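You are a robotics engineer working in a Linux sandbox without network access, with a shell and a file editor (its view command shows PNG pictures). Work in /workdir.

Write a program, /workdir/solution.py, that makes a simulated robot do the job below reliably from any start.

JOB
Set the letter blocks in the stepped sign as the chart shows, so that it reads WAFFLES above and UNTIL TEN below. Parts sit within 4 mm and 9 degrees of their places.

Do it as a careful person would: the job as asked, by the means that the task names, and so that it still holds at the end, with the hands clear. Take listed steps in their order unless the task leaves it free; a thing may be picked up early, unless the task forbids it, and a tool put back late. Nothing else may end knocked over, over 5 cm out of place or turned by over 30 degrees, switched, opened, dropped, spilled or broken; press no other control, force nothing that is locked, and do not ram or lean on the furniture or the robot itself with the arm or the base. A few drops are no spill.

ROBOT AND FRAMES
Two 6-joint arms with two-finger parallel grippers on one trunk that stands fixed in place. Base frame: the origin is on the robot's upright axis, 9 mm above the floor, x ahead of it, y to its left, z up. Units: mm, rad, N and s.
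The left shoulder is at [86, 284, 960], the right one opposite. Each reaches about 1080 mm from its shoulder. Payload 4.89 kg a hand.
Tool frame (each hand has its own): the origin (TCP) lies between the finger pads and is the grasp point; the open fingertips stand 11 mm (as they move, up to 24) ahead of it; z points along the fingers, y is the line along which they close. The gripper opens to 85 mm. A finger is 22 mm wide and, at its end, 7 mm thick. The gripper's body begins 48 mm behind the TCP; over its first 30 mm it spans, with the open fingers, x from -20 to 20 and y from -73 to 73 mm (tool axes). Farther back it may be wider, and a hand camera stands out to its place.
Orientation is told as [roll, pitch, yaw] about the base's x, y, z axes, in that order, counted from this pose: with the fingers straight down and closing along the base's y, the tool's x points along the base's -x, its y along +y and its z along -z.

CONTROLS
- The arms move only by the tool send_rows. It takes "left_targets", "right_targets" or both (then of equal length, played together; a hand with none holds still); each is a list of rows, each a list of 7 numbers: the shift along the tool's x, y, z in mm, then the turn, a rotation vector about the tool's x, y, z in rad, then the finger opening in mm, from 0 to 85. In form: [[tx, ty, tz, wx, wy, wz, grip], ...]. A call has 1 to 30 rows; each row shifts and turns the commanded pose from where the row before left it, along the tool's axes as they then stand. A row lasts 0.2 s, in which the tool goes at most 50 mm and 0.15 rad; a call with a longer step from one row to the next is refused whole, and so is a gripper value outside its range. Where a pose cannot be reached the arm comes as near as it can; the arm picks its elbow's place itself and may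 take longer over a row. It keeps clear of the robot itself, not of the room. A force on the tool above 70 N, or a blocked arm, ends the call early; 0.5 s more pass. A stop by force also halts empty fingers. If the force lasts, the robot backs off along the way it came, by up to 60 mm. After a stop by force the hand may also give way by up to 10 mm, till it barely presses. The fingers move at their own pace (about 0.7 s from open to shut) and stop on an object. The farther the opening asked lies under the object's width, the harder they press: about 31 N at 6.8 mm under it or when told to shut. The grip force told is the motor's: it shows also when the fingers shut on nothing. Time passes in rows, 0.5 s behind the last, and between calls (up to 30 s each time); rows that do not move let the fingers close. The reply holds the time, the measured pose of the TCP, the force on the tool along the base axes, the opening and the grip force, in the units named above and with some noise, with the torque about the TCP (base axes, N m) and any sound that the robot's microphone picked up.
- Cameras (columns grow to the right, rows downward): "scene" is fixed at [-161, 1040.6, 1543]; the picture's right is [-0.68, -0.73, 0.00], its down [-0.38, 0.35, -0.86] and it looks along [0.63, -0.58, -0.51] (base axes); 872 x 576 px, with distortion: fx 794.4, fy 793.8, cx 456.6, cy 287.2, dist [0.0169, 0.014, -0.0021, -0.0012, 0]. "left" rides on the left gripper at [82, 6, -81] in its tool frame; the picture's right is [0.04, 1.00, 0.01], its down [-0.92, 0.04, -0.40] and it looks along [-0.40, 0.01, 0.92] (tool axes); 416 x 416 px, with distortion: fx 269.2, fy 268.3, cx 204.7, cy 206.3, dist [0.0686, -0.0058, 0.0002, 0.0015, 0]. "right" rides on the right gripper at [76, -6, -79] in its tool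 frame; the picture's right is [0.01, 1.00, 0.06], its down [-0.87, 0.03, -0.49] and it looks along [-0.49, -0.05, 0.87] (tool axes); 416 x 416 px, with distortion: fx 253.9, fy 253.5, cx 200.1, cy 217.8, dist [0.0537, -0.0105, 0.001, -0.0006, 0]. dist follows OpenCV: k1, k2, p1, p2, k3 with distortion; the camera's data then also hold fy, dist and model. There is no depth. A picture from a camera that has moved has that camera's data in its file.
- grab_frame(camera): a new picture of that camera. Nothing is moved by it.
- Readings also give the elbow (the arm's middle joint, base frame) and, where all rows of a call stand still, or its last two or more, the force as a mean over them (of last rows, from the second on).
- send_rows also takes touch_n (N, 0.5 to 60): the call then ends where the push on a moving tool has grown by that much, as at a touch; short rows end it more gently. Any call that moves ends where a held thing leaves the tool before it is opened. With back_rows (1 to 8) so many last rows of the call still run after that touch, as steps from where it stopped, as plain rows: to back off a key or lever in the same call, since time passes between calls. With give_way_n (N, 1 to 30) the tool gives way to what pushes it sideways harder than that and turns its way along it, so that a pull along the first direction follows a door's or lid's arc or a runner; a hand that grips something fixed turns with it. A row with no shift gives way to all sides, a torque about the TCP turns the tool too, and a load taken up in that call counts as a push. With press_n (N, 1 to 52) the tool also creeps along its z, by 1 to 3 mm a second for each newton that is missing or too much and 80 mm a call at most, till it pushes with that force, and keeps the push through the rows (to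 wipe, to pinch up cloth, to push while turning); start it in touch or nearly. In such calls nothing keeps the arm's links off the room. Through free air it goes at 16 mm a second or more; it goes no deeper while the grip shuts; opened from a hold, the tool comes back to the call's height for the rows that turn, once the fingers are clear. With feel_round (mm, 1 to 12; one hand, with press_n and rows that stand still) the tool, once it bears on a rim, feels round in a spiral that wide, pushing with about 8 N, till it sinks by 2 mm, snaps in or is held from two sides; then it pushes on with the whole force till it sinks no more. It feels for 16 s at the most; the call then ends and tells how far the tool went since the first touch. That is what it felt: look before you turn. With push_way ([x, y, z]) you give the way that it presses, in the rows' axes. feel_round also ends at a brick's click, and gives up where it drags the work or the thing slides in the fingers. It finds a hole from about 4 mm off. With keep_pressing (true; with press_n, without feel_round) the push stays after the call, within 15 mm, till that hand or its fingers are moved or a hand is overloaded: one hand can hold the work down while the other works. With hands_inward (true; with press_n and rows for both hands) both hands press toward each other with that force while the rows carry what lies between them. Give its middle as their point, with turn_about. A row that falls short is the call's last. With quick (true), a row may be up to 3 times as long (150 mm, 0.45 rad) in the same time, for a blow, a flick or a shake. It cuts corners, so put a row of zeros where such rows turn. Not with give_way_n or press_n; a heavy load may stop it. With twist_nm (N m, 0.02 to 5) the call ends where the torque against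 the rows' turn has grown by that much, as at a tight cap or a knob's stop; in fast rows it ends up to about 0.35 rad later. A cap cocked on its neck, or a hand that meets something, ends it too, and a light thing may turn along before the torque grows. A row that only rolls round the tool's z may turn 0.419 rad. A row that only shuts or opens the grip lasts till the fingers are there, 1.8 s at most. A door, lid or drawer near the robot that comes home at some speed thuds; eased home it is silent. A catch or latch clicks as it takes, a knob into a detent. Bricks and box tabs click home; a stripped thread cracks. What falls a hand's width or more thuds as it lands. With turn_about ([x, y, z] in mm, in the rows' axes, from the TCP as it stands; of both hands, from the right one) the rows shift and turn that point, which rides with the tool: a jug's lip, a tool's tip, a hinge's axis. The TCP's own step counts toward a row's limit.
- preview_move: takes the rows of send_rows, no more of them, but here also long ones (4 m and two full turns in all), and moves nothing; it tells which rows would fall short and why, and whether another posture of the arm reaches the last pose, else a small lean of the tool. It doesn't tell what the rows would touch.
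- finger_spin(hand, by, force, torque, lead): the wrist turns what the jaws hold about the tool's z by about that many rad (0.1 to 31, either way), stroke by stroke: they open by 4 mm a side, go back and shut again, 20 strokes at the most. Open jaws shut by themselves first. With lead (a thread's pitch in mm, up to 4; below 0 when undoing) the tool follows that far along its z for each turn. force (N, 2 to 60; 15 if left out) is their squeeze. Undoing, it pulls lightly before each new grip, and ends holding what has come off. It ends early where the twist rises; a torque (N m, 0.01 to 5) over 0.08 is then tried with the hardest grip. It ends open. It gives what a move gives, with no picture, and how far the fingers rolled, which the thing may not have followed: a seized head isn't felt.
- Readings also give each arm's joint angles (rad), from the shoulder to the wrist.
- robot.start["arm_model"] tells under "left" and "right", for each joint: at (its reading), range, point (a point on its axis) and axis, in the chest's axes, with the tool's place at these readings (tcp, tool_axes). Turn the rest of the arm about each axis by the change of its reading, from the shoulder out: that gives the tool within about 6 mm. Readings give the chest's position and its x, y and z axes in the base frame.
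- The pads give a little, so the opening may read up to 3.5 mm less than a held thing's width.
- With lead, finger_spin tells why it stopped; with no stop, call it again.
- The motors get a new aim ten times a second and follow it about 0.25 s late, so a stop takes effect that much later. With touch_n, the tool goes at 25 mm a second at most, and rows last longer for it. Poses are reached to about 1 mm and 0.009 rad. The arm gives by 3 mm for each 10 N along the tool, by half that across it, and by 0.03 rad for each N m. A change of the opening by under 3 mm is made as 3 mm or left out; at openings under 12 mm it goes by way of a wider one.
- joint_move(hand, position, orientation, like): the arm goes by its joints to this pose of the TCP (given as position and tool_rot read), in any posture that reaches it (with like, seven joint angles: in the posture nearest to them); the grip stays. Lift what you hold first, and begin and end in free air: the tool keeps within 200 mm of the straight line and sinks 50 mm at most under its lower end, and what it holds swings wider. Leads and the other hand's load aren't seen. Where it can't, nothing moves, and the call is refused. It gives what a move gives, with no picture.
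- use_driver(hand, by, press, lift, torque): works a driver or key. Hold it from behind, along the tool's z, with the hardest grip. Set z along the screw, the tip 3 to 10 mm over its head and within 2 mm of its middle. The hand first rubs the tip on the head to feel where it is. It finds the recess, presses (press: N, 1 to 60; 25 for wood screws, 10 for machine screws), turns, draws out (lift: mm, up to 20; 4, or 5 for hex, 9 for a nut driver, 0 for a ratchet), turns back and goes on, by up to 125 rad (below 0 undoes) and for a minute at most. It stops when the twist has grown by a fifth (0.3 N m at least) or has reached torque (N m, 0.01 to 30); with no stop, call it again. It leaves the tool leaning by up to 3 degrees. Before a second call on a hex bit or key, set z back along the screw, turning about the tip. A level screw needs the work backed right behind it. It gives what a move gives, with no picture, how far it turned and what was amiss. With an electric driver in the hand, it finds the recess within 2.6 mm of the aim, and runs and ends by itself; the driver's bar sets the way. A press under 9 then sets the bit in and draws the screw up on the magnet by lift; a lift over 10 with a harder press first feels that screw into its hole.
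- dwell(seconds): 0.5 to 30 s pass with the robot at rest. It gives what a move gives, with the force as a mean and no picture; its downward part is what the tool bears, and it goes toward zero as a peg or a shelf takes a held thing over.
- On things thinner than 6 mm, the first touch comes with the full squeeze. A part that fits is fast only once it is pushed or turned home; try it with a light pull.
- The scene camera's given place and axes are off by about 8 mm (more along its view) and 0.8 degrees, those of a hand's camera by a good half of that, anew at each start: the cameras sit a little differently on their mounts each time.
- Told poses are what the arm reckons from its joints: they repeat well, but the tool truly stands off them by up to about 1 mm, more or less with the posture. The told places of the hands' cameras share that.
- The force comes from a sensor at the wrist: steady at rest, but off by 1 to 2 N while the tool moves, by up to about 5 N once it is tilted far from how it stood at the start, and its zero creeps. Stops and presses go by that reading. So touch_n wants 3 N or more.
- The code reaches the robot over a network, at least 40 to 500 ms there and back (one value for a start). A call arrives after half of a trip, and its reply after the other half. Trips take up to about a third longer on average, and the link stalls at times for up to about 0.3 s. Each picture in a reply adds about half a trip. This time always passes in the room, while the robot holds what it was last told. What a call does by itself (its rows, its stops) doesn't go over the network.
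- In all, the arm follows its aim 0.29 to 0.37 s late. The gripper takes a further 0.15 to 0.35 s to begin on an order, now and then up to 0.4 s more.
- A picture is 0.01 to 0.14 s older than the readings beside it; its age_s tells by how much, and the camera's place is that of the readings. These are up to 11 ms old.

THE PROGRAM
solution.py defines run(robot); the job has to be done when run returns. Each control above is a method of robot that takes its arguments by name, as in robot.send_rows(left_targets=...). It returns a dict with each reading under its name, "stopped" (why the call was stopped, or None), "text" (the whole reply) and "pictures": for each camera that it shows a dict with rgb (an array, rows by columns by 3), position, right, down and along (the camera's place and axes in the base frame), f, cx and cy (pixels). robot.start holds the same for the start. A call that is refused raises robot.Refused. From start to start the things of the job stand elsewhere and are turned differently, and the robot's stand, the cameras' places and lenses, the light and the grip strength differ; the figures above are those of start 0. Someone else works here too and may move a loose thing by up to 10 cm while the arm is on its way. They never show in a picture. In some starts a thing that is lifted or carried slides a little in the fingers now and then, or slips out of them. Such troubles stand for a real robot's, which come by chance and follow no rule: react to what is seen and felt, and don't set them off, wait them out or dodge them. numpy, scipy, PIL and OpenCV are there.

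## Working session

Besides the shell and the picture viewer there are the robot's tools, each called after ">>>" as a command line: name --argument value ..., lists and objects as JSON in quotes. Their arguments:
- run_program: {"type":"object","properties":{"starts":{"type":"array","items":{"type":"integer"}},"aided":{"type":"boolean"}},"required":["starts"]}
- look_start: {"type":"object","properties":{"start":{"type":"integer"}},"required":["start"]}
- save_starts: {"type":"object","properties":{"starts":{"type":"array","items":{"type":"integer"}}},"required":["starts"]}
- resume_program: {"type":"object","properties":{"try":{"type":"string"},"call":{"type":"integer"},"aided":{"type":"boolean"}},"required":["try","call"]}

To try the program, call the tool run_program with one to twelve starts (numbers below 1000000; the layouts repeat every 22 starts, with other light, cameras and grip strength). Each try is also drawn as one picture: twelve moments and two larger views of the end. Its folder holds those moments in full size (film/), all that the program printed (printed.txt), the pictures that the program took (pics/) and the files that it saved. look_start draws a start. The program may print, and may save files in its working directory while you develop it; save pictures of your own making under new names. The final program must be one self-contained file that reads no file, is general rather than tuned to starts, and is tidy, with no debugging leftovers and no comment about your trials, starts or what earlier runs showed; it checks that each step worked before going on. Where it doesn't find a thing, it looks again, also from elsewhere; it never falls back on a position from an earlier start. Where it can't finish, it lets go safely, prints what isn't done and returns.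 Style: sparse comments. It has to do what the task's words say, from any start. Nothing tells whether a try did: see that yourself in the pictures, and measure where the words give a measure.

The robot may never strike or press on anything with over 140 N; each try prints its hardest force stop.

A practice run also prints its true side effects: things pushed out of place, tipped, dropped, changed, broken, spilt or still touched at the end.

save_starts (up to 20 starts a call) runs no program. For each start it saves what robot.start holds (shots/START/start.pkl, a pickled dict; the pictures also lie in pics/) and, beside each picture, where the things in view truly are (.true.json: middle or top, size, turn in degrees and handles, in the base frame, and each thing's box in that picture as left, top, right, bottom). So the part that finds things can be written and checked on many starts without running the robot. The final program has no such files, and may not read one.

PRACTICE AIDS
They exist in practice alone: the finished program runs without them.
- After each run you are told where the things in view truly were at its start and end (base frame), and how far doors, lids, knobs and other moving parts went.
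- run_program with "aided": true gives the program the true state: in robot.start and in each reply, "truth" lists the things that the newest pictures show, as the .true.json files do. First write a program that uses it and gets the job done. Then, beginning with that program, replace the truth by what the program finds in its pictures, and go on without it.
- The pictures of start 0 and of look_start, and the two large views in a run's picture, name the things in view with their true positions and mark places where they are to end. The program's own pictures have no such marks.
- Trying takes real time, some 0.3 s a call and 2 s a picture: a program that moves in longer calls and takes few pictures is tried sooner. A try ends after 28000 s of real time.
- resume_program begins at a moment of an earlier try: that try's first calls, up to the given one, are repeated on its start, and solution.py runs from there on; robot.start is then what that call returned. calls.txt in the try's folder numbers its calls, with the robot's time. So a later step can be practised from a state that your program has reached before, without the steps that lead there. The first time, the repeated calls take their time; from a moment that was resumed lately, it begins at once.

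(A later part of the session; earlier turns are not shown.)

View /workdir/runs/027_start2000/film.png

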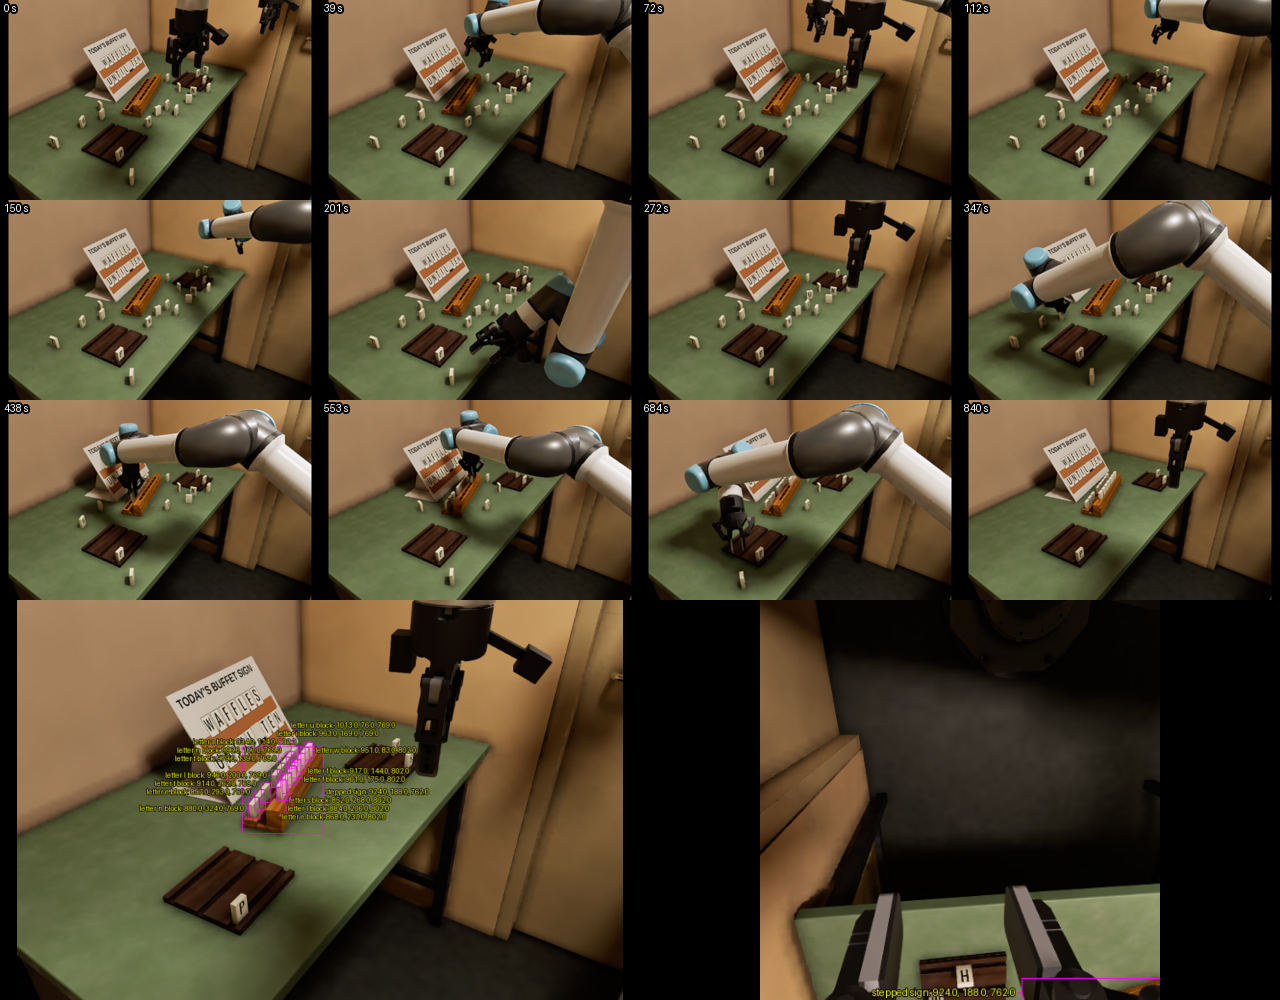

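```bash
cd /workdir && ls runs/027_start2000 runs/027_start2000/film
```

```text
runs/027_start2000:
calls.txt
film
film.png
pics
printed.txt
solution.py

runs/027_start2000/film:
00_0s.png
01_39s.png
02_72s.png
03_112s.png
04_150s.png
05_201s.png
06_272s.png
07_347s.png
08_438s.png
09_553s.png
10_684s.png
11_840s.png
```

>>> run_program --starts '[2004,2005,2006,2007,2008,2009]'

```text
start 2004: the program ran to its end; ended at 1717 s after 659 calls; force stops 0; side effects: none; picture: runs/028_start2004/film.png
truly, at the start (base frame, mm): stepped sign middle [889.0, 14.0, 763.0], turned 87.0 degrees; letter n block middle [808.0, 183.0, 756.0], turned 132.0 degrees; letter f block middle [969.0, 304.0, 756.0], turned 4.0 degrees; letter s block middle [644.0, 418.0, 756.0], turned 136.0 degrees; letter f block middle [711.0, 150.0, 756.0], turned 163.0 degrees; letter l block middle [654.0, 321.0, 756.0], turned -102.0 degrees; letter w block middle [946.0, 354.0, 756.0], turned 21.0 degrees; letter t block middle [895.0, 457.0, 756.0], turned -11.0 degrees; letter t block middle [926.0, 218.0, 756.0], turned 22.0 degrees; letter a block middle [711.0, -138.0, 756.0], turned -164.0 degrees; letter n block middle [774.0, 17.0, 756.0], turned -19.0 degrees; letter l block middle [1016.0, -198.0, 756.0], turned 169.0 degrees; letter e block middle [672.0, -313.0, 756.0], turned 89.0 degrees; letter i block middle [1045.0, -151.0, 756.0], turned -62.0 degrees; letter u block middle [939.0, -346.0, 756.0], turned 114.0 degrees; letter e block middle [828.0, -435.0, 756.0], turned 63.0 degrees
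truly, at the end (base frame, mm): stepped sign middle [889.0, 14.0, 763.0], turned 87.0 degrees; letter n block middle [923.0, 159.0, 769.0], turned 87.0 degrees; letter f block middle [860.0, -21.0, 804.0], turned 87.0 degrees; letter s block middle [868.0, 125.0, 804.0], turned 87.0 degrees; letter f block middle [862.0, 15.0, 804.0], turned 87.0 degrees; letter l block middle [916.0, 13.0, 769.0], turned 87.0 degrees; letter w block middle [856.0, -94.0, 804.0], turned 88.0 degrees; letter t block middle [913.0, -61.0, 769.0], turned 87.0 degrees; letter t block middle [920.0, 86.0, 769.0], turned 87.0 degrees; letter a block middle [859.0, -58.0, 804.0], turned 87.0 degrees; letter n block middle [911.0, -98.0, 769.0], turned 87.0 degrees; letter l block middle [864.0, 52.0, 804.0], turned 87.0 degrees; letter e block middle [922.0, 124.0, 769.0], turned 87.0 degrees; letter i block middle [915.0, -24.0, 769.0], turned 87.0 degrees; letter u block middle [909.0, -134.0, 769.0], turned 87.0 degrees; letter e block middle [866.0, 89.0, 804.0], turned 87.0 degrees
truly, parts that move: lobby door handle turns from 0 (shut) to 45 (open) degrees: -0 at the start, -0 to -0 on the way, -0 at the end
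Setback: the left hand stopped: the held thing left the tool
Setback: a block would not go into its pocket
Done: the sign reads WAFFLES above and UNTIL TEN below.

start 2005: the program ran to its end; ended at 734 s after 330 calls; force stops 0; side effects: none; picture: runs/028_start2005/film.png
truly, at the start (base frame, mm): stepped sign middle [861.0, 282.0, 761.0], turned -69.0 degrees; letter n block middle [711.0, 208.0, 754.0], turned 29.0 degrees; letter f block middle [1016.0, 526.0, 754.0], turned -7.0 degrees; letter s block middle [886.0, 634.0, 754.0], turned -129.0 degrees; letter f block middle [911.0, 422.0, 754.0], turned 102.0 degrees; letter l block middle [625.0, 406.0, 754.0], turned -102.0 degrees; letter w block middle [674.0, 669.0, 754.0], turned -50.0 degrees; letter t block middle [675.0, 275.0, 754.0], turned 101.0 degrees; letter t block middle [727.0, 353.0, 754.0], turned -82.0 degrees; letter a block middle [727.0, -150.0, 754.0], turned 88.0 degrees; letter n block middle [920.0, -167.0, 754.0], turned 39.0 degrees; letter l block middle [1006.0, 50.0, 754.0], turned -86.0 degrees; letter e block middle [768.0, 235.0, 754.0], turned -106.0 degrees; letter i block middle [1072.0, -90.0, 754.0], turned -138.0 degrees; letter u block middle [759.0, -63.0, 754.0], turned -103.0 degrees; letter e block middle [862.0, 74.0, 754.0], turned 89.0 degrees
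truly, at the end (base frame, mm): stepped sign middle [861.0, 282.0, 761.0], turned -69.0 degrees; letter n block middle [888.0, 140.0, 768.0], turned -69.0 degrees; letter f block middle [872.0, 325.0, 801.0], turned -69.0 degrees; letter s block middle [924.0, 191.0, 801.0], turned -69.0 degrees; letter f block middle [885.0, 292.0, 801.0], turned -69.0 degrees; letter l block middle [837.0, 272.0, 768.0], turned -69.0 degrees; letter w block middle [846.0, 391.0, 801.0], turned -69.0 degrees; letter t block middle [862.0, 206.0, 768.0], turned -69.0 degrees; letter t block middle [810.0, 338.0, 768.0], turned -69.0 degrees; letter a block middle [859.0, 358.0, 801.0], turned -69.0 degrees; letter n block middle [797.0, 371.0, 768.0], turned -69.0 degrees; letter l block middle [898.0, 258.0, 801.0], turned -69.0 degrees; letter e block middle [876.0, 172.0, 768.0], turned -69.0 degrees; letter i block middle [823.0, 305.0, 768.0], turned -69.0 degrees; letter u block middle [784.0, 405.0, 768.0], turned -69.0 degrees; letter e block middle [911.0, 225.0, 801.0], turned -69.0 degrees
Setback: the left hand stopped: the held thing left the tool
Done: the sign reads WAFFLES above and UNTIL TEN below.

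start 2006: the program ran to its end; ended at 682 s after 298 calls; force stops 0; side effects: none; picture: runs/028_start2006/film.png
truly, at the start (base frame, mm): stepped sign middle [700.0, 494.0, 767.0], turned -54.0 degrees; letter n block middle [354.0, 675.0, 760.0], turned -7.0 degrees; letter f block middle [598.0, 361.0, 760.0], turned 113.0 degrees; letter s block middle [678.0, 804.0, 760.0], turned -165.0 degrees; letter f block middle [450.0, 881.0, 760.0], turned -83.0 degrees; letter l block middle [676.0, 686.0, 760.0], turned -16.0 degrees; letter w block middle [736.0, 613.0, 760.0], turned 70.0 degrees; letter t block middle [537.0, 426.0, 760.0], turned -160.0 degrees; letter t block middle [677.0, 366.0, 760.0], turned 103.0 degrees; letter a block middle [751.0, 90.0, 760.0], turned -51.0 degrees; letter n block middle [1004.0, 373.0, 760.0], turned 134.0 degrees; letter l block middle [707.0, 319.0, 760.0], turned -44.0 degrees; letter e block middle [891.0, 365.0, 760.0], turned -73.0 degrees; letter i block middle [770.0, 19.0, 760.0], turned -40.0 degrees; letter u block middle [1054.0, 182.0, 760.0], turned -121.0 degrees; letter e block middle [949.0, 124.0, 760.0], turned 2.0 degrees
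truly, at the end (base frame, mm): stepped sign middle [700.0, 494.0, 767.0], turned -54.0 degrees; letter n block middle [766.0, 354.0, 774.0], turned -54.0 degrees; letter f block middle [723.0, 509.0, 810.0], turned -54.0 degrees; letter s block middle [790.0, 418.0, 810.0], turned -54.0 degrees; letter f block middle [701.0, 540.0, 810.0], turned -54.0 degrees; letter l block middle [678.0, 477.0, 774.0], turned -54.0 degrees; letter w block middle [657.0, 601.0, 810.0], turned -54.0 degrees; letter t block middle [634.0, 539.0, 774.0], turned -54.0 degrees; letter t block middle [722.0, 416.0, 774.0], turned -54.0 degrees; letter a block middle [679.0, 571.0, 810.0], turned -54.0 degrees; letter n block middle [612.0, 569.0, 774.0], turned -54.0 degrees; letter l block middle [746.0, 479.0, 810.0], turned -54.0 degrees; letter e block middle [744.0, 385.0, 774.0], turned -54.0 degrees; letter i block middle [655.0, 508.0, 774.0], turned -54.0 degrees; letter u block middle [589.0, 600.0, 774.0], turned -54.0 degrees; letter e block middle [767.0, 449.0, 810.0], turned -54.0 degrees
Done: the sign reads WAFFLES above and UNTIL TEN below.

start 2007: the program ran to its end; ended at 893 s after 373 calls; force stops 0; side effects: none; picture: runs/028_start2007/film.png
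truly, at the start (base frame, mm): stepped sign middle [840.0, -100.0, 767.0], turned -106.0 degrees; letter n block middle [782.0, 27.0, 761.0], turned 150.0 degrees; letter f block middle [660.0, -4.0, 761.0], turned -168.0 degrees; letter s block middle [981.0, -158.0, 761.0], turned 99.0 degrees; letter f block middle [920.0, -190.0, 761.0], turned -103.0 degrees; letter l block middle [727.0, -25.0, 761.0], turned 130.0 degrees; letter w block middle [1081.0, 217.0, 761.0], turned 110.0 degrees; letter t block middle [757.0, -86.0, 761.0], turned -142.0 degrees; letter t block middle [788.0, 347.0, 761.0], turned -89.0 degrees; letter a block middle [695.0, -79.0, 761.0], turned -100.0 degrees; letter n block middle [909.0, -266.0, 761.0], turned 133.0 degrees; letter l block middle [655.0, -177.0, 761.0], turned 53.0 degrees; letter e block middle [607.0, -293.0, 761.0], turned 58.0 degrees; letter i block middle [601.0, -541.0, 761.0], turned -168.0 degrees; letter u block middle [730.0, -159.0, 761.0], turned 4.0 degrees; letter e block middle [726.0, -532.0, 761.0], turned -121.0 degrees
truly, at the end (base frame, mm): stepped sign middle [840.0, -100.0, 767.0], turned -106.0 degrees; letter n block middle [844.0, 10.0, 774.0], turned -106.0 degrees; letter f block middle [875.0, -73.0, 807.0], turned -106.0 degrees; letter s block middle [837.0, -209.0, 807.0], turned -106.0 degrees; letter f block middle [865.0, -108.0, 807.0], turned -106.0 degrees; letter l block middle [815.0, -93.0, 774.0], turned -106.0 degrees; letter w block middle [894.0, -5.0, 807.0], turned -106.0 degrees; letter t block middle [834.0, -25.0, 774.0], turned -106.0 degrees; letter t block middle [796.0, -162.0, 774.0], turned -106.0 degrees; letter a block middle [884.0, -39.0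, 807.0], turned -106.0 degrees; letter n block middle [777.0, -230.0, 774.0], turned -106.0 degrees; letter l block middle [856.0, -142.0, 807.0], turned -106.0 degrees; letter e block middle [786.0, -196.0, 774.0], turned -106.0 degrees; letter i block middle [824.0, -59.0, 774.0], turned -106.0 degrees; letter u block middle [854.0, 44.0, 774.0], turned -106.0 degrees; letter e block middle [846.0, -175.0, 807.0], turned -106.0 degrees
Setback: something lies where a block was to go
Done: the sign reads WAFFLES above and UNTIL TEN below.

start 2008: the program ran to its end; ended at 836 s after 356 calls; force stops 0; side effects: none; picture: runs/028_start2008/film.png
truly, at the start (base frame, mm): stepped sign middle [864.0, 82.0, 772.0], turned -104.0 degrees; letter n block middle [1047.0, 298.0, 765.0], turned -145.0 degrees; letter f block middle [725.0, 36.0, 765.0], turned 124.0 degrees; letter s block middle [744.0, 256.0, 765.0], turned -59.0 degrees; letter f block middle [675.0, 110.0, 765.0], turned -30.0 degrees; letter l block middle [701.0, 190.0, 765.0], turned -36.0 degrees; letter w block middle [957.0, 466.0, 765.0], turned -76.0 degrees; letter t block middle [679.0, 340.0, 765.0], turned -132.0 degrees; letter t block middle [777.0, 158.0, 765.0], turned -74.0 degrees; letter a block middle [709.0, -391.0, 765.0], turned -87.0 degrees; letter n block middle [794.0, -334.0, 765.0], turned 19.0 degrees; letter l block middle [1005.0, -162.0, 765.0], turned 152.0 degrees; letter e block middle [670.0, -30.0, 765.0], turned 102.0 degrees; letter i block middle [934.0, -176.0, 765.0], turned -121.0 degrees; letter u block middle [973.0, 42.0, 765.0], turned -8.0 degrees; letter e block middle [644.0, -121.0, 765.0], turned -79.0 degrees
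truly, at the end (base frame, mm): stepped sign middle [864.0, 82.0, 772.0], turned -104.0 degrees; letter n block middle [865.0, 197.0, 778.0], turned -104.0 degrees; letter f block middle [900.0, 112.0, 814.0], turned -104.0 degrees; letter s block middle [863.0, -34.0, 814.0], turned -104.0 degrees; letter f block middle [891.0, 75.0, 814.0], turned -104.0 degrees; letter l block middle [838.0, 89.0, 778.0], turned -104.0 degrees; letter w block middle [918.0, 184.0, 814.0], turned -104.0 degrees; letter t block middle [819.0, 16.0, 778.0], turned -104.0 degrees; letter t block middle [856.0, 161.0, 778.0], turned -104.0 degrees; letter a block middle [909.0, 148.0, 814.0], turned -104.0 degrees; letter n block middle [801.0, -57.0, 778.0], turned -104.0 degrees; letter l block middle [882.0, 39.0, 814.0], turned -104.0 degrees; letter e block middle [873.0, 2.0, 814.0], turned -104.0 degrees; letter i block middle [847.0, 124.0, 778.0], turned -104.0 degrees; letter u block middle [874.0, 233.0, 778.0], turned -104.0 degrees; letter e block middle [810.0, -20.0, 778.0], turned -104.0 degrees
Done: the sign reads WAFFLES above and UNTIL TEN below.

start 2009: the program ran to its end; ended at 4277 s after 1638 calls; force stops 0; side effects: none; picture: runs/028_start2009/film.png
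truly, at the start (base frame, mm): stepped sign middle [802.0, 261.0, 771.0], turned -176.0 degrees; letter n block middle [796.0, 598.0, 764.0], turned -46.0 degrees; letter f block middle [641.0, 479.0, 764.0], turned -171.0 degrees; letter s block middle [637.0, 333.0, 764.0], turned -144.0 degrees; letter f block middle [702.0, 67.0, 764.0], turned 130.0 degrees; letter l block middle [865.0, 581.0, 764.0], turned -79.0 degrees; letter w block middle [964.0, 354.0, 764.0], turned 148.0 degrees; letter t block middle [879.0, 127.0, 764.0], turned 33.0 degrees; letter t block middle [1057.0, 438.0, 764.0], turned 27.0 degrees; letter a block middle [702.0, 146.0, 764.0], turned -130.0 degrees; letter n block middle [1054.0, -150.0, 764.0], turned 118.0 degrees; letter l block middle [804.0, 33.0, 764.0], turned 49.0 degrees; letter e block middle [776.0, 72.0, 764.0], turned -13.0 degrees; letter i block middle [816.0, -38.0, 764.0], turned -70.0 degrees; letter u block middle [957.0, 130.0, 764.0], turned -126.0 degrees; letter e block middle [750.0, 36.0, 764.0], turned -11.0 degrees
truly, at the end (base frame, mm): stepped sign middle [830.0, 169.0, 771.0], turned 149.0 degrees; letter n block middle [938.0, 135.0, 778.0], turned 149.0 degrees; letter f block middle [816.0, 146.0, 812.0], turned 149.0 degrees; letter s block middle [721.0, 202.0, 812.0], turned 149.0 degrees; letter f block middle [848.0, 127.0, 812.0], turned 149.0 degrees; letter l block middle [843.0, 193.0, 778.0], turned 149.0 degrees; letter w block middle [687.0, 604.0, 756.0], turned -116.0 degrees; letter t block middle [907.0, 154.0, 778.0], turned 149.0 degrees; letter t block middle [780.0, 230.0, 778.0], turned 149.0 degrees; letter a block middle [687.0, 600.0, 787.0], turned -114.0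 degrees; letter n block middle [717.0, 267.0, 778.0], turned 149.0 degrees; letter l block middle [785.0, 164.0, 812.0], turned 149.0 degrees; letter e block middle [750.0, 248.0, 778.0], turned 149.0 degrees; letter i block middle [875.0, 173.0, 778.0], turned 149.0 degrees; letter u block middle [970.0, 116.0, 778.0], turned 149.0 degrees; letter e block middle [754.0, 184.0, 812.0], turned 149.0 degrees
Setback: the left hand stopped: the held thing left the tool
Setback: something lies where a block was to go
Setback: a block is not where it was
Setback: the left hand stopped: the held thing left the tool
Setback: a block is not where it was
Setback: the sign is no longer where it was
Setback: the fingers missed a block
Setback: a block is not where it was
Setback: something lies where a block was to go
Setback: a block could not be put down
Setback: something lies where a block was to go
Setback: a block could not be put down
Setback: the left hand stopped: the held thing left the tool
Setback: a block is not where it was
Not done: the sign reads __FFLES above and UNTIL TEN below.
```

View /workdir/runs/028_start2009/film.png

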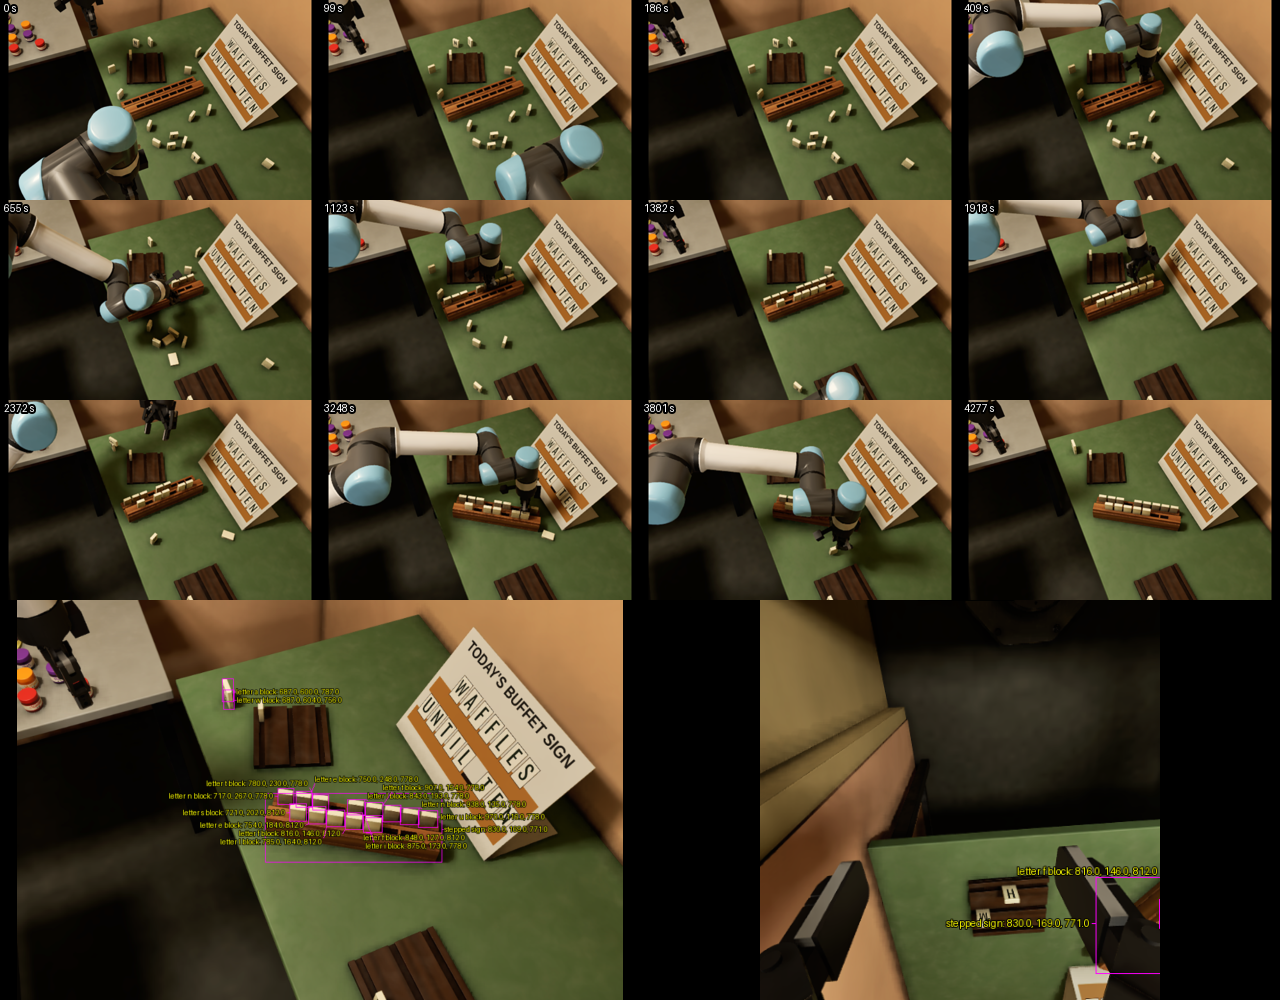

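```bash
cd /workdir && wc -l runs/028_start2009/calls.txt && ls runs/028_start2009/pics | wc -l && head -c 1500 runs/028_start2009/calls.txt; wc -l src/*; cat build.py dev_spy.py dev_run.py
```

```text
1638 runs/028_start2009/calls.txt
1300
1 0.1 s grab_frame
2 0.4 s grab_frame
3 2.5 s send_rows
4 2.7 s grab_frame
5 5.5 s send_rows
6 5.7 s grab_frame
7 7.9 s send_rows
8 8.1 s grab_frame
9 10.9 s send_rows
10 11.1 s grab_frame
11 19.6 s send_rows
12 22.4 s send_rows
13 22.6 s grab_frame
14 28.5 s send_rows
15 28.6 s grab_frame
16 35.7 s send_rows
17 37.7 s send_rows
18 37.8 s grab_frame
19 44.2 s send_rows
20 44.3 s grab_frame
21 49.2 s send_rows
22 49.3 s grab_frame
23 53.3 s send_rows
24 59.6 s send_rows
25 59.8 s grab_frame
26 67.3 s send_rows
27 69.0 s send_rows
28 69.2 s grab_frame
29 74.2 s send_rows
30 74.4 s grab_frame
31 78.8 s send_rows
32 78.9 s grab_frame
33 84.4 s send_rows
34 84.6 s grab_frame
35 99.0 s send_rows
36 99.2 s grab_frame
37 104.5 s send_rows
38 104.6 s grab_frame
39 109.4 s send_rows
40 115.2 s send_rows
41 115.4 s grab_frame
42 121.1 s send_rows
43 126.4 s send_rows
44 126.6 s grab_frame
45 132.1 s send_rows
46 136.3 s send_rows
47 136.4 s grab_frame
48 140.2 s send_rows
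49 140.3 s grab_frame
50 144.1 s send_rows
51 144.3 s grab_frame
52 150.8 s send_rows
53 152.2 s send_rows
54 152.3 s grab_frame
55 159.3 s send_rows
56 159.4 s grab_frame
57 163.9 s send_rows
58 165.2 s send_rows
59 165.4 s grab_frame
60 185.9 s send_rows
61 187.3 s send_rows
62 191.5 s send_rows
63 191.7 s grab_frame
64 196.3 s send_rows
65 200.9 s send_rows
66 201.0 s grab_frame
67 203.1 s send_rows
68 203.2 s grab_frame
69 205.5 s send_rows
70 205.6 s grab_frame
71 208.0 s send_rows
72 208.1 s grab_frame
73 214.3 s   262 src/p1_base.py
   206 src/p2_view.py
   108 src/p3_room.py
   167 src/p4_sign.py
   338 src/p5_blocks.py
   348 src/p6_arm.py
   337 src/p7_job.py
   347 src/p8_set.py
  2113 total
import glob,sys
parts=sorted(glob.glob('/workdir/src/p*.py'))
code=''.join(open(p).read() for p in parts).rstrip()+'\n'
open('/workdir/lib.py','w').write(code)
for extra in sys.argv[1:]: code+='\n\n'+open(extra).read()
open('/workdir/solution.py','w').write(code)
import pickle, time, traceback, sys
np.set_printoptions(precision=2, suppress=True, linewidth=200)
def bare(r):
    r=dict(r); r['pictures']={k:{a:b for a,b in p.items() if a!='rgb'} for k,p in r.get('pictures',{}).items()}; return r
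class Spy:
    def __init__(s, robot):
        s.r=robot; s.start=robot.start; s.Refused=robot.Refused; s.calls=[]; s.last=robot.start
    def send_rows(s, **k):
        s.last=s.r.send_rows(**k); s.calls.append(('send',k,bare(s.last)))
        if 'short' in s.last['text']: print('SHORT',len(s.calls),[l for l in s.last['text'].split('\n') if 'short' in l])
        return s.last
    def grab_frame(s, camera):
        r=s.r.grab_frame(camera=camera); s.calls.append(('grab',camera,bare(r))); return r
    def save(s):
        if type(s.r).__name__!='Replay': pickle.dump((bare(s.start),s.calls),open('calls.pkl','wb'))
LOG=[]
def log(*a): LOG.append(' '.join(map(str,a))+' ')
_print=print
def print(*a): log('\n!!',f'#{len(SPY.calls)}',*a); _print(f'#{len(SPY.calls)}',*[str(x).replace('; the commanded pose is now the measured one','')[-70:] for x in a])
class Done(BaseException): pass
def surveyed(j):
    def b(o,drop=()): return {k:v for k,v in o.__dict__.items() if k not in drop}
    if type(SPY.r).__name__!='Replay':
        pickle.dump(dict(table=b(j.table),chart=b(j.chart,['views']),sign=j.sign.state,racks=[(r.frame,r.half) for r in j.racks],blocks=[(x.frame,x.size,x.odds) for x in j.loose]),open('scene.pkl','wb'))
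    HOOK(j)
def HOOK(j): pass
def run(robot):
    global SPY,job
    SPY=Spy(robot)
    try:
        job=Job(SPY); job.work(); job.withdraw()
        print('open',job.open_pockets(),'cpu',round(time.process_time()))
    except Done: pass
    except Exception: traceback.print_exc(file=sys.stdout)
    SPY.save(); open('log.txt','w').write(''.join(LOG)+'\n')
```

```bash
cd /workdir && cat src/p7_job.py
```

```text
# ---------------------------------------------------------------- looking over the table

class Scene:
    """What is known of the things on the table, and the looking that finds it out."""

    NEAR = 150.0

    def __init__(self, robot):
        self.arms = [Arm(robot, "left"), Arm(robot, "right")]
        self.views = [arm.view for arm in self.arms]
        self.table = self.chart = self.sign = None
        self.racks, self.loose, self.seated = [], [], {}
        self.parked = set()
        self.sign_lost = True

    @property
    def blocks(self):
        return self.loose + list(self.seated.values())

    def other(self, arm):
        return self.arms[arm is self.arms[0]]

    def rest_posture(self, arm):
        return np.array([self.table.yaw + (0.25 if arm.name == "left" else 0.0), -0.4, 2.0, 0, 0, 0])

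    def things(self, *without):
        return self.chart.boxes() + self.sign.boxes() + [block.box for block in self.blocks if block not in without]

    def furniture(self, arm):
        other, side = self.other(arm), np.sign(arm.shape.shoulder[1])
        trunk = [Box(pose((0, -250 * side, 1000)), (190, 280, 700)), Box(pose((0, 0, 600)), (190, 300, 490))]
        chart = [Box(box.frame, box.half + (12, 4, 4)) for box in self.chart.boxes()]
        return self.table.boxes() + chart + trunk + other.outline(self.rest_posture(other))

    def low_zone(self):
        """The space over the table in which something may stand unseen."""
        return Box(self.table.frame, (*self.table.half, BLOCK[2] + (ROW_Z[1] if self.sign_lost else 4)))

    def off_limits(self, arm):
        return self.furniture(arm) + [self.low_zone()] + self.things()

    def travel(self, arm, posture, grip=None, load=None):
        other, gap = self.other(arm), max(arm.gap, grip or 0)
        boxes = self.off_limits(arm) + other.outline(other.posture)
        if arm.clearance(arm.posture[None], [self.low_zone()] + self.things(), gap, load)[0] < 0:
            arm.rise()
        tools = arm.route(posture, boxes, gap, load)
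        if tools is None:
            raise Trouble(f"there is no clear way for the {arm.name} arm")
        self.parked.discard(arm)
        arm.follow(tools, grip)

    def park(self, arm):
        if arm not in self.parked:
            self.travel(arm, self.rest_posture(arm))
            self.parked.add(arm)

    def reach(self, arm, tool, grip=None, load=None):
        self.park(self.other(arm))
        self.travel(arm, arm.shape.solve(tool)[0], grip, load)

    def take(self, arm):
        self.views.append(arm.look())
        return self.views[-1]

    def look_at(self, target, worth, distances, slants, arms=None):
        """Takes the most worthwhile picture of a point; worth rates camera poses, 0 being useless."""
        options = []
        for arm in arms or self.arms:
            cameras, postures = arm.viewpoints(target, distances, slants)
            if len(cameras):
                effort = np.abs(postures - arm.posture).max(1) + 3 * (self.other(arm) not in self.parked)
                values = worth(arm, cameras) / (1 + 0.05 * effort)
                for view in self.views:
                    values *= 0.1 + 0.9 * ramp(norm(cameras[:, :3, 3] - view.eye), 0, 40)
                best = np.argsort(-values)[:600]
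                hand, links = arm.clearance(postures[best], self.off_limits(arm), OPEN)
                best = best[(values[best] > 0) & (hand > 20) & (links > 15)]
                options += [(values[index], arm, postures[index]) for index in best[:2]]
        for _, arm, posture in sorted(options, key=lambda option: -option[0]):
            try:
                self.reach(arm, arm.shape.tool_pose(posture), OPEN)
                return self.take(arm)
            except Trouble as trouble:
                print("While looking:", trouble)
        return None

    def look_round(self, rise, yaws):
        """Pans both cameras over the table, with the wrists near where they stand."""
        for arm in self.arms:
            wrist = arm.tool[:3, 3] - arm.shape.tool * arm.tool[:3, 2]
            wrist[2] = arm.shape.shoulder[2] + rise
            for yaw in yaws:
                axes = turn(yaw * Z) @ turn(-0.35 * Y) @ FINGERS_DOWN
                goal = pose(wrist + arm.shape.tool * axes[:, 2], axes)
                arm.follow(arm.line(goal, 40) + [goal])
                self.take(arm)
            self.relearn(arm)

    def relearn(self, arm):
        views = [view for view in self.views if view.camera is arm.camera]
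        arm.camera.learn_colours(views)
        for view in views:
            view.refresh()

    def find_furniture(self):
        """Finds table, chart and sign, looking from new places till that works."""
        for rise, yaws in ((370, (-0.45, 0.65)), (430, (1.0, 0.1, -0.8)), (340, (-0.2, 0.4))):
            try:
                for arm in self.arms if self.sign else ():
                    self.park(arm)
                self.parked.clear()
                self.look_round(rise, yaws)
                self.table = Table(self.views, AHEAD[2])
                self.chart = Chart(self.views, self.table)
                self.sign = Sign.find(self.views, self.table, self.chart.boxes())
                if self.sign and self.calibrate():
                    return
            except Trouble as trouble:
                print("While looking:", trouble)
        raise Trouble("the sign was not found")

    def view_sign(self, earlier=(), arms=None, distances=(190, 240, 300, 380, 460)):
        """Takes a sharp picture of the pockets that differs from the earlier ones."""
        mouths, step = self.sign.mouths(), self.sign.boxes()[2:]

        def worth(arm, cameras):
            eyes = cameras[:, None, :3, 3]
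            shown = arm.would_show(cameras, mouths) & ~hidden(step, eyes, mouths, -0.2)
            value = (shown * unit(eyes - mouths)[..., 2] ** 2 / norm(eyes - mouths)).sum(1)
            for view in earlier:
                swing = Rotation.from_matrix(view.frame[:3, :3].T @ cameras[:, :3, :3]).magnitude()
                value *= (0.05 + swing.clip(0, 1.6)) * (0.3 + ramp(norm(eyes[:, 0] - view.eye), 0, 150))
            return value

        return self.look_at(mouths.mean(0), worth, distances, (5, 15, 25, 35, 45), arms)

    def calibrate(self):
        """Measures the sign, the table's height and the cameras' seats from several views of the sign."""
        views, good = [], []
        for arm in sorted(self.arms, key=lambda arm: norm(arm.shape.shoulder - self.sign.state[:3])):
            own = []
            while sum(view in good for view in own) < 5 and len(own) < 8:
                distances = (400, 460) if len(own) == 2 else (190, 240, 300) if good else (300, 380)
                view = self.view_sign(own, [arm], distances) or self.view_sign(own, [arm])
                if view is None:
                    break
                own.append(view)
                views.append(view)
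                if not good:
                    self.sign = Sign.find(own, self.table, self.chart.boxes()) or self.sign
                good = self.sign.calibrate(views)
            self.relearn(arm)
        log("cal", len(good), len(views), self.sign.state * [1, 1, 1, 1, 100])  # DEV
        if len(good) < 3:
            return False
        self.sign.state = Sign.counted_off(Sign.scorer(self.views, self.chart.boxes()), self.sign.state)
        self.sign_lost = False
        self.table = Table(self.views, self.sign.state[2])
        self.chart = Chart(self.views, self.table)
        return True

    def cover(self, spots):
        """Takes pictures till each spot has been seen to be bare, or seen well from two places."""
        blockers = self.chart.boxes() + self.sign.boxes()
        spots = spots[np.min([box.distance(spots) for box in blockers], 0) > 12] + 8 * Z

        def sharp(eyes):
            rays = eyes - spots
            return (norm(rays) < 450) & (unit(rays)[..., 2] > 0.72) & ~hidden(blockers, eyes, spots)

        for _ in range(14):
            for view in self.views:
                spots = spots[np.prod(view.at(cv2.erode(view.green, np.ones((7, 7))), spots), 0) < 0.5]
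            count, first_eye = np.zeros(len(spots)), np.full(spots.shape, 1e4)
            for view in self.views:
                seen = view.shows(view.project(spots), 12) & sharp(view.eye) & (norm(first_eye - view.eye) > 80)
                first_eye[seen & (count == 0)] = view.eye
                count += seen
            spots, first_eye, need = spots[count < 2], first_eye[count < 2], 2 - count[count < 2]
            if need.sum() < 3:
                return
            near = norm(spots[:, None] - spots) < 170
            group = near[np.argmax(near @ need)]

            def worth(arm, cameras):
                eyes = cameras[:, None, :3, 3]
                return (arm.would_show(cameras, spots) & sharp(eyes) & (norm(first_eye - eyes) > 85)) @ need - 1

            if not self.look_at(np.average(spots, 0, need * group), worth, (260, 340), (5, 20, 35)):
                spots = spots[~group]

    def read_blocks(self, blocks):
        """Takes pictures of the blocks' faces till their letters are plain or can't be seen any better."""
        looks = Counter()
        while True:
            for block, view in itertools.product(blocks, self.views):
                block.read(view, self.things(block))
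            unread = [block for block in blocks if not block.letter and looks[block] < 4]
            if not unread:
                return
            faces = [(block, way) for block in unread if norm(block.centre - unread[0].centre) < 300
                     for way in (0, 2) if block.odds[way:way + 2].max() > block.odds.max() - 4]

            def worth(arm, cameras):
                eyes = cameras[:, :3, 3]
                gains = np.array([arm.would_show(cameras, block.box.corners()).all(1) * ramp(
                    block.legibility(way, eyes, self.things(block)) - 0.6 * block.sharpness[way], 0.15, 0.7)
                    for block, way in faces])
                return gains.sum(0) * np.sqrt(gains[[block is unread[0] for block, _ in faces]].sum(0))

            looks[unread[0]] += 1 if self.look_at(unread[0].centre, worth, (170, 230, 300), (10, 25, 40, 55)) else 4

    def evidence(self, views):
        return Evidence(views, self.table, self.chart, self.sign, self.racks)

    def spots(self, step, places=()):
        """Spots of the table within reach, near some places if any are given."""
        spots = self.table.spots(step, 12)
        keep = np.min([norm((spots - arm.shape.shoulder)[:, :2]) for arm in self.arms], 0) < 1130
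        if places:
            keep &= np.min([norm((spots - place)[:, :2]) for place in places], 0) < self.NEAR
        return spots[keep & (self.chart.boxes()[1].distance(spots) > 3)]

    def open_pockets(self):
        """The pockets still to fill, those first that are hardest to reach."""
        reach = np.min([norm(self.sign.mouths() - arm.shape.shoulder) for arm in self.arms], 0)
        return [index for index in np.argsort(-reach) if POCKETS[index][0] != " " and index not in self.seated]

    def sits_in(self, block, index):
        distance, angle = difference(block.frame, self.sign.seat(index))
        return block.letter == POCKETS[index][0] and distance < 3.5 and angle < 0.15

    def lacking(self):
        """How many letters are still needed and have not been found."""
        needed = Counter(POCKETS[index][0] for index in self.open_pockets())
        return sum((needed - Counter(block.letter for block in self.loose)).values())

    def unread(self):
        """The unread blocks, but for those that stand in a rack."""
        return [block for block in self.loose if not block.letter
                and not (block.upright and hidden(self.racks, block.centre, block.centre - 200 * Z))]

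    def survey(self, places=()):
        """Finds and reads the blocks, near some places if any are given."""
        known = list(self.loose)
        self.cover(self.spots(20, places))
        if not places:
            self.racks = find_racks(self.views, self.table, self.chart.boxes() + self.sign.boxes())
        for _ in range(2):
            evidence, count = self.evidence(self.views), len(self.views)
            self.loose = [block for block in self.loose if not evidence.denies(block)]
            self.loose += evidence.find(self.spots(5, places), self.blocks)
            self.read_blocks(self.loose)
            if count == len(self.views):
                break
        for block in [block for block in self.loose if block not in known]:
            log(f"{evidence.outlined(block, self.blocks):.2f}"[1:])  # DEV
            if evidence.outlined(block, self.blocks) < 0.55 or not block.upright:
                self.inspect(block.centre, block)
        log("susp", len(evidence.suspects), self.lacking())  # DEV
        for spot in evidence.suspects[:8]:
            missed = self.lacking() > len(self.unread()) or (places and set(self.loose) <= set(known))
            if missed and all(block.box.distance(spot) > 12 for block in self.loose):
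                self.inspect(spot)
        self.note_seated()

    def note_seated(self):
        for index, block in itertools.product(self.open_pockets(), self.loose):
            if self.sits_in(block, index):
                self.loose.remove(block)
                self.seated[index] = block

    def inspect(self, spot, supposed=None):
        """Looks at a spot from all round, for a block that may be askew, and corrects what was supposed there."""
        views, points = [], spot + (CORNERS + Z) * (20, 20, 10)

        def worth(arm, cameras):
            eyes = cameras[:, :3, 3]
            swings = [norm(unit(eyes - spot) - unit(view.eye - spot)) for view in views]
            novelty = np.min([np.ones(len(eyes)), *swings], 0)
            free = np.mean(~hidden(self.things(supposed), eyes[:, None], points), 1)
            return arm.would_show(cameras, points).all(1) * free ** 2 * novelty / norm(eyes - spot)

        for _ in range(4):
            views += filter(None, [self.look_at(spot, worth, (170, 230, 300), (10, 25, 40, 55))])
        evidence = self.evidence(views)
        block = evidence.find_askew(spot, [block for block in self.blocks if block is not supposed])
        if supposed:
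            if supposed.box.distance(block.box.corners()).max() < 2.5 if block else (
                    not views or evidence.outlined(supposed, self.blocks) > 0.45):
                return
            self.loose.remove(supposed)
        if block:
            self.loose.append(block)
            self.read_blocks([block])

    def survey_afresh(self, places=()):
        self.views = []
        if not places or self.sign.boxes()[0].distance(np.array(places)).min() < self.NEAR:
            for _ in range(3):
                self.view_sign(self.views)
            if self.views and not self.track_sign(self.views[0], 0.6):
                self.find_sign_again()
        self.survey(places)

    def track_sign(self, view, least, held=(), guesses=()):
        """Takes over the sign's pose from a view, and tells whether enough of its edges bear that out."""
        blockers = [*held, *(block.box for block in self.blocks)]
        self.sign.state[2] = self.table.height
        fits = [self.sign.fitted(view, blockers, (2, 2, 0.2, 0.01), (5, 3, 2), guess)
                for guess in (self.sign.state, *guesses)]
        supports = [edges.support(scaled(state)) * (edges.sought >= 15) for state, edges in fits]
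        log(f"sign {max(supports):.2f}")  # DEV
        self.sign_lost = max(supports) < least
        if not self.sign_lost:
            self.set_sign(fits[np.argmax(supports)][0])
        return not self.sign_lost

    def set_sign(self, state):
        self.sign.state = state
        for index, block in self.seated.items():
            block.frame = self.sign.seat(index)

    def find_sign_again(self):
        self.views, before = [], self.sign.state
        for _ in range(3):
            self.view_sign(self.views, None, (380, 460))
        if self.views:
            guesses = self.sign.nearby(self.views, self.chart.boxes(), self.seated)
            self.set_sign(guesses[0])
            if self.track_sign(self.view_sign() or self.views[0], 0.42, (), [before, *guesses[1:]]):
                return
        self.set_sign(before)
        raise Trouble("the sign was not found")
```

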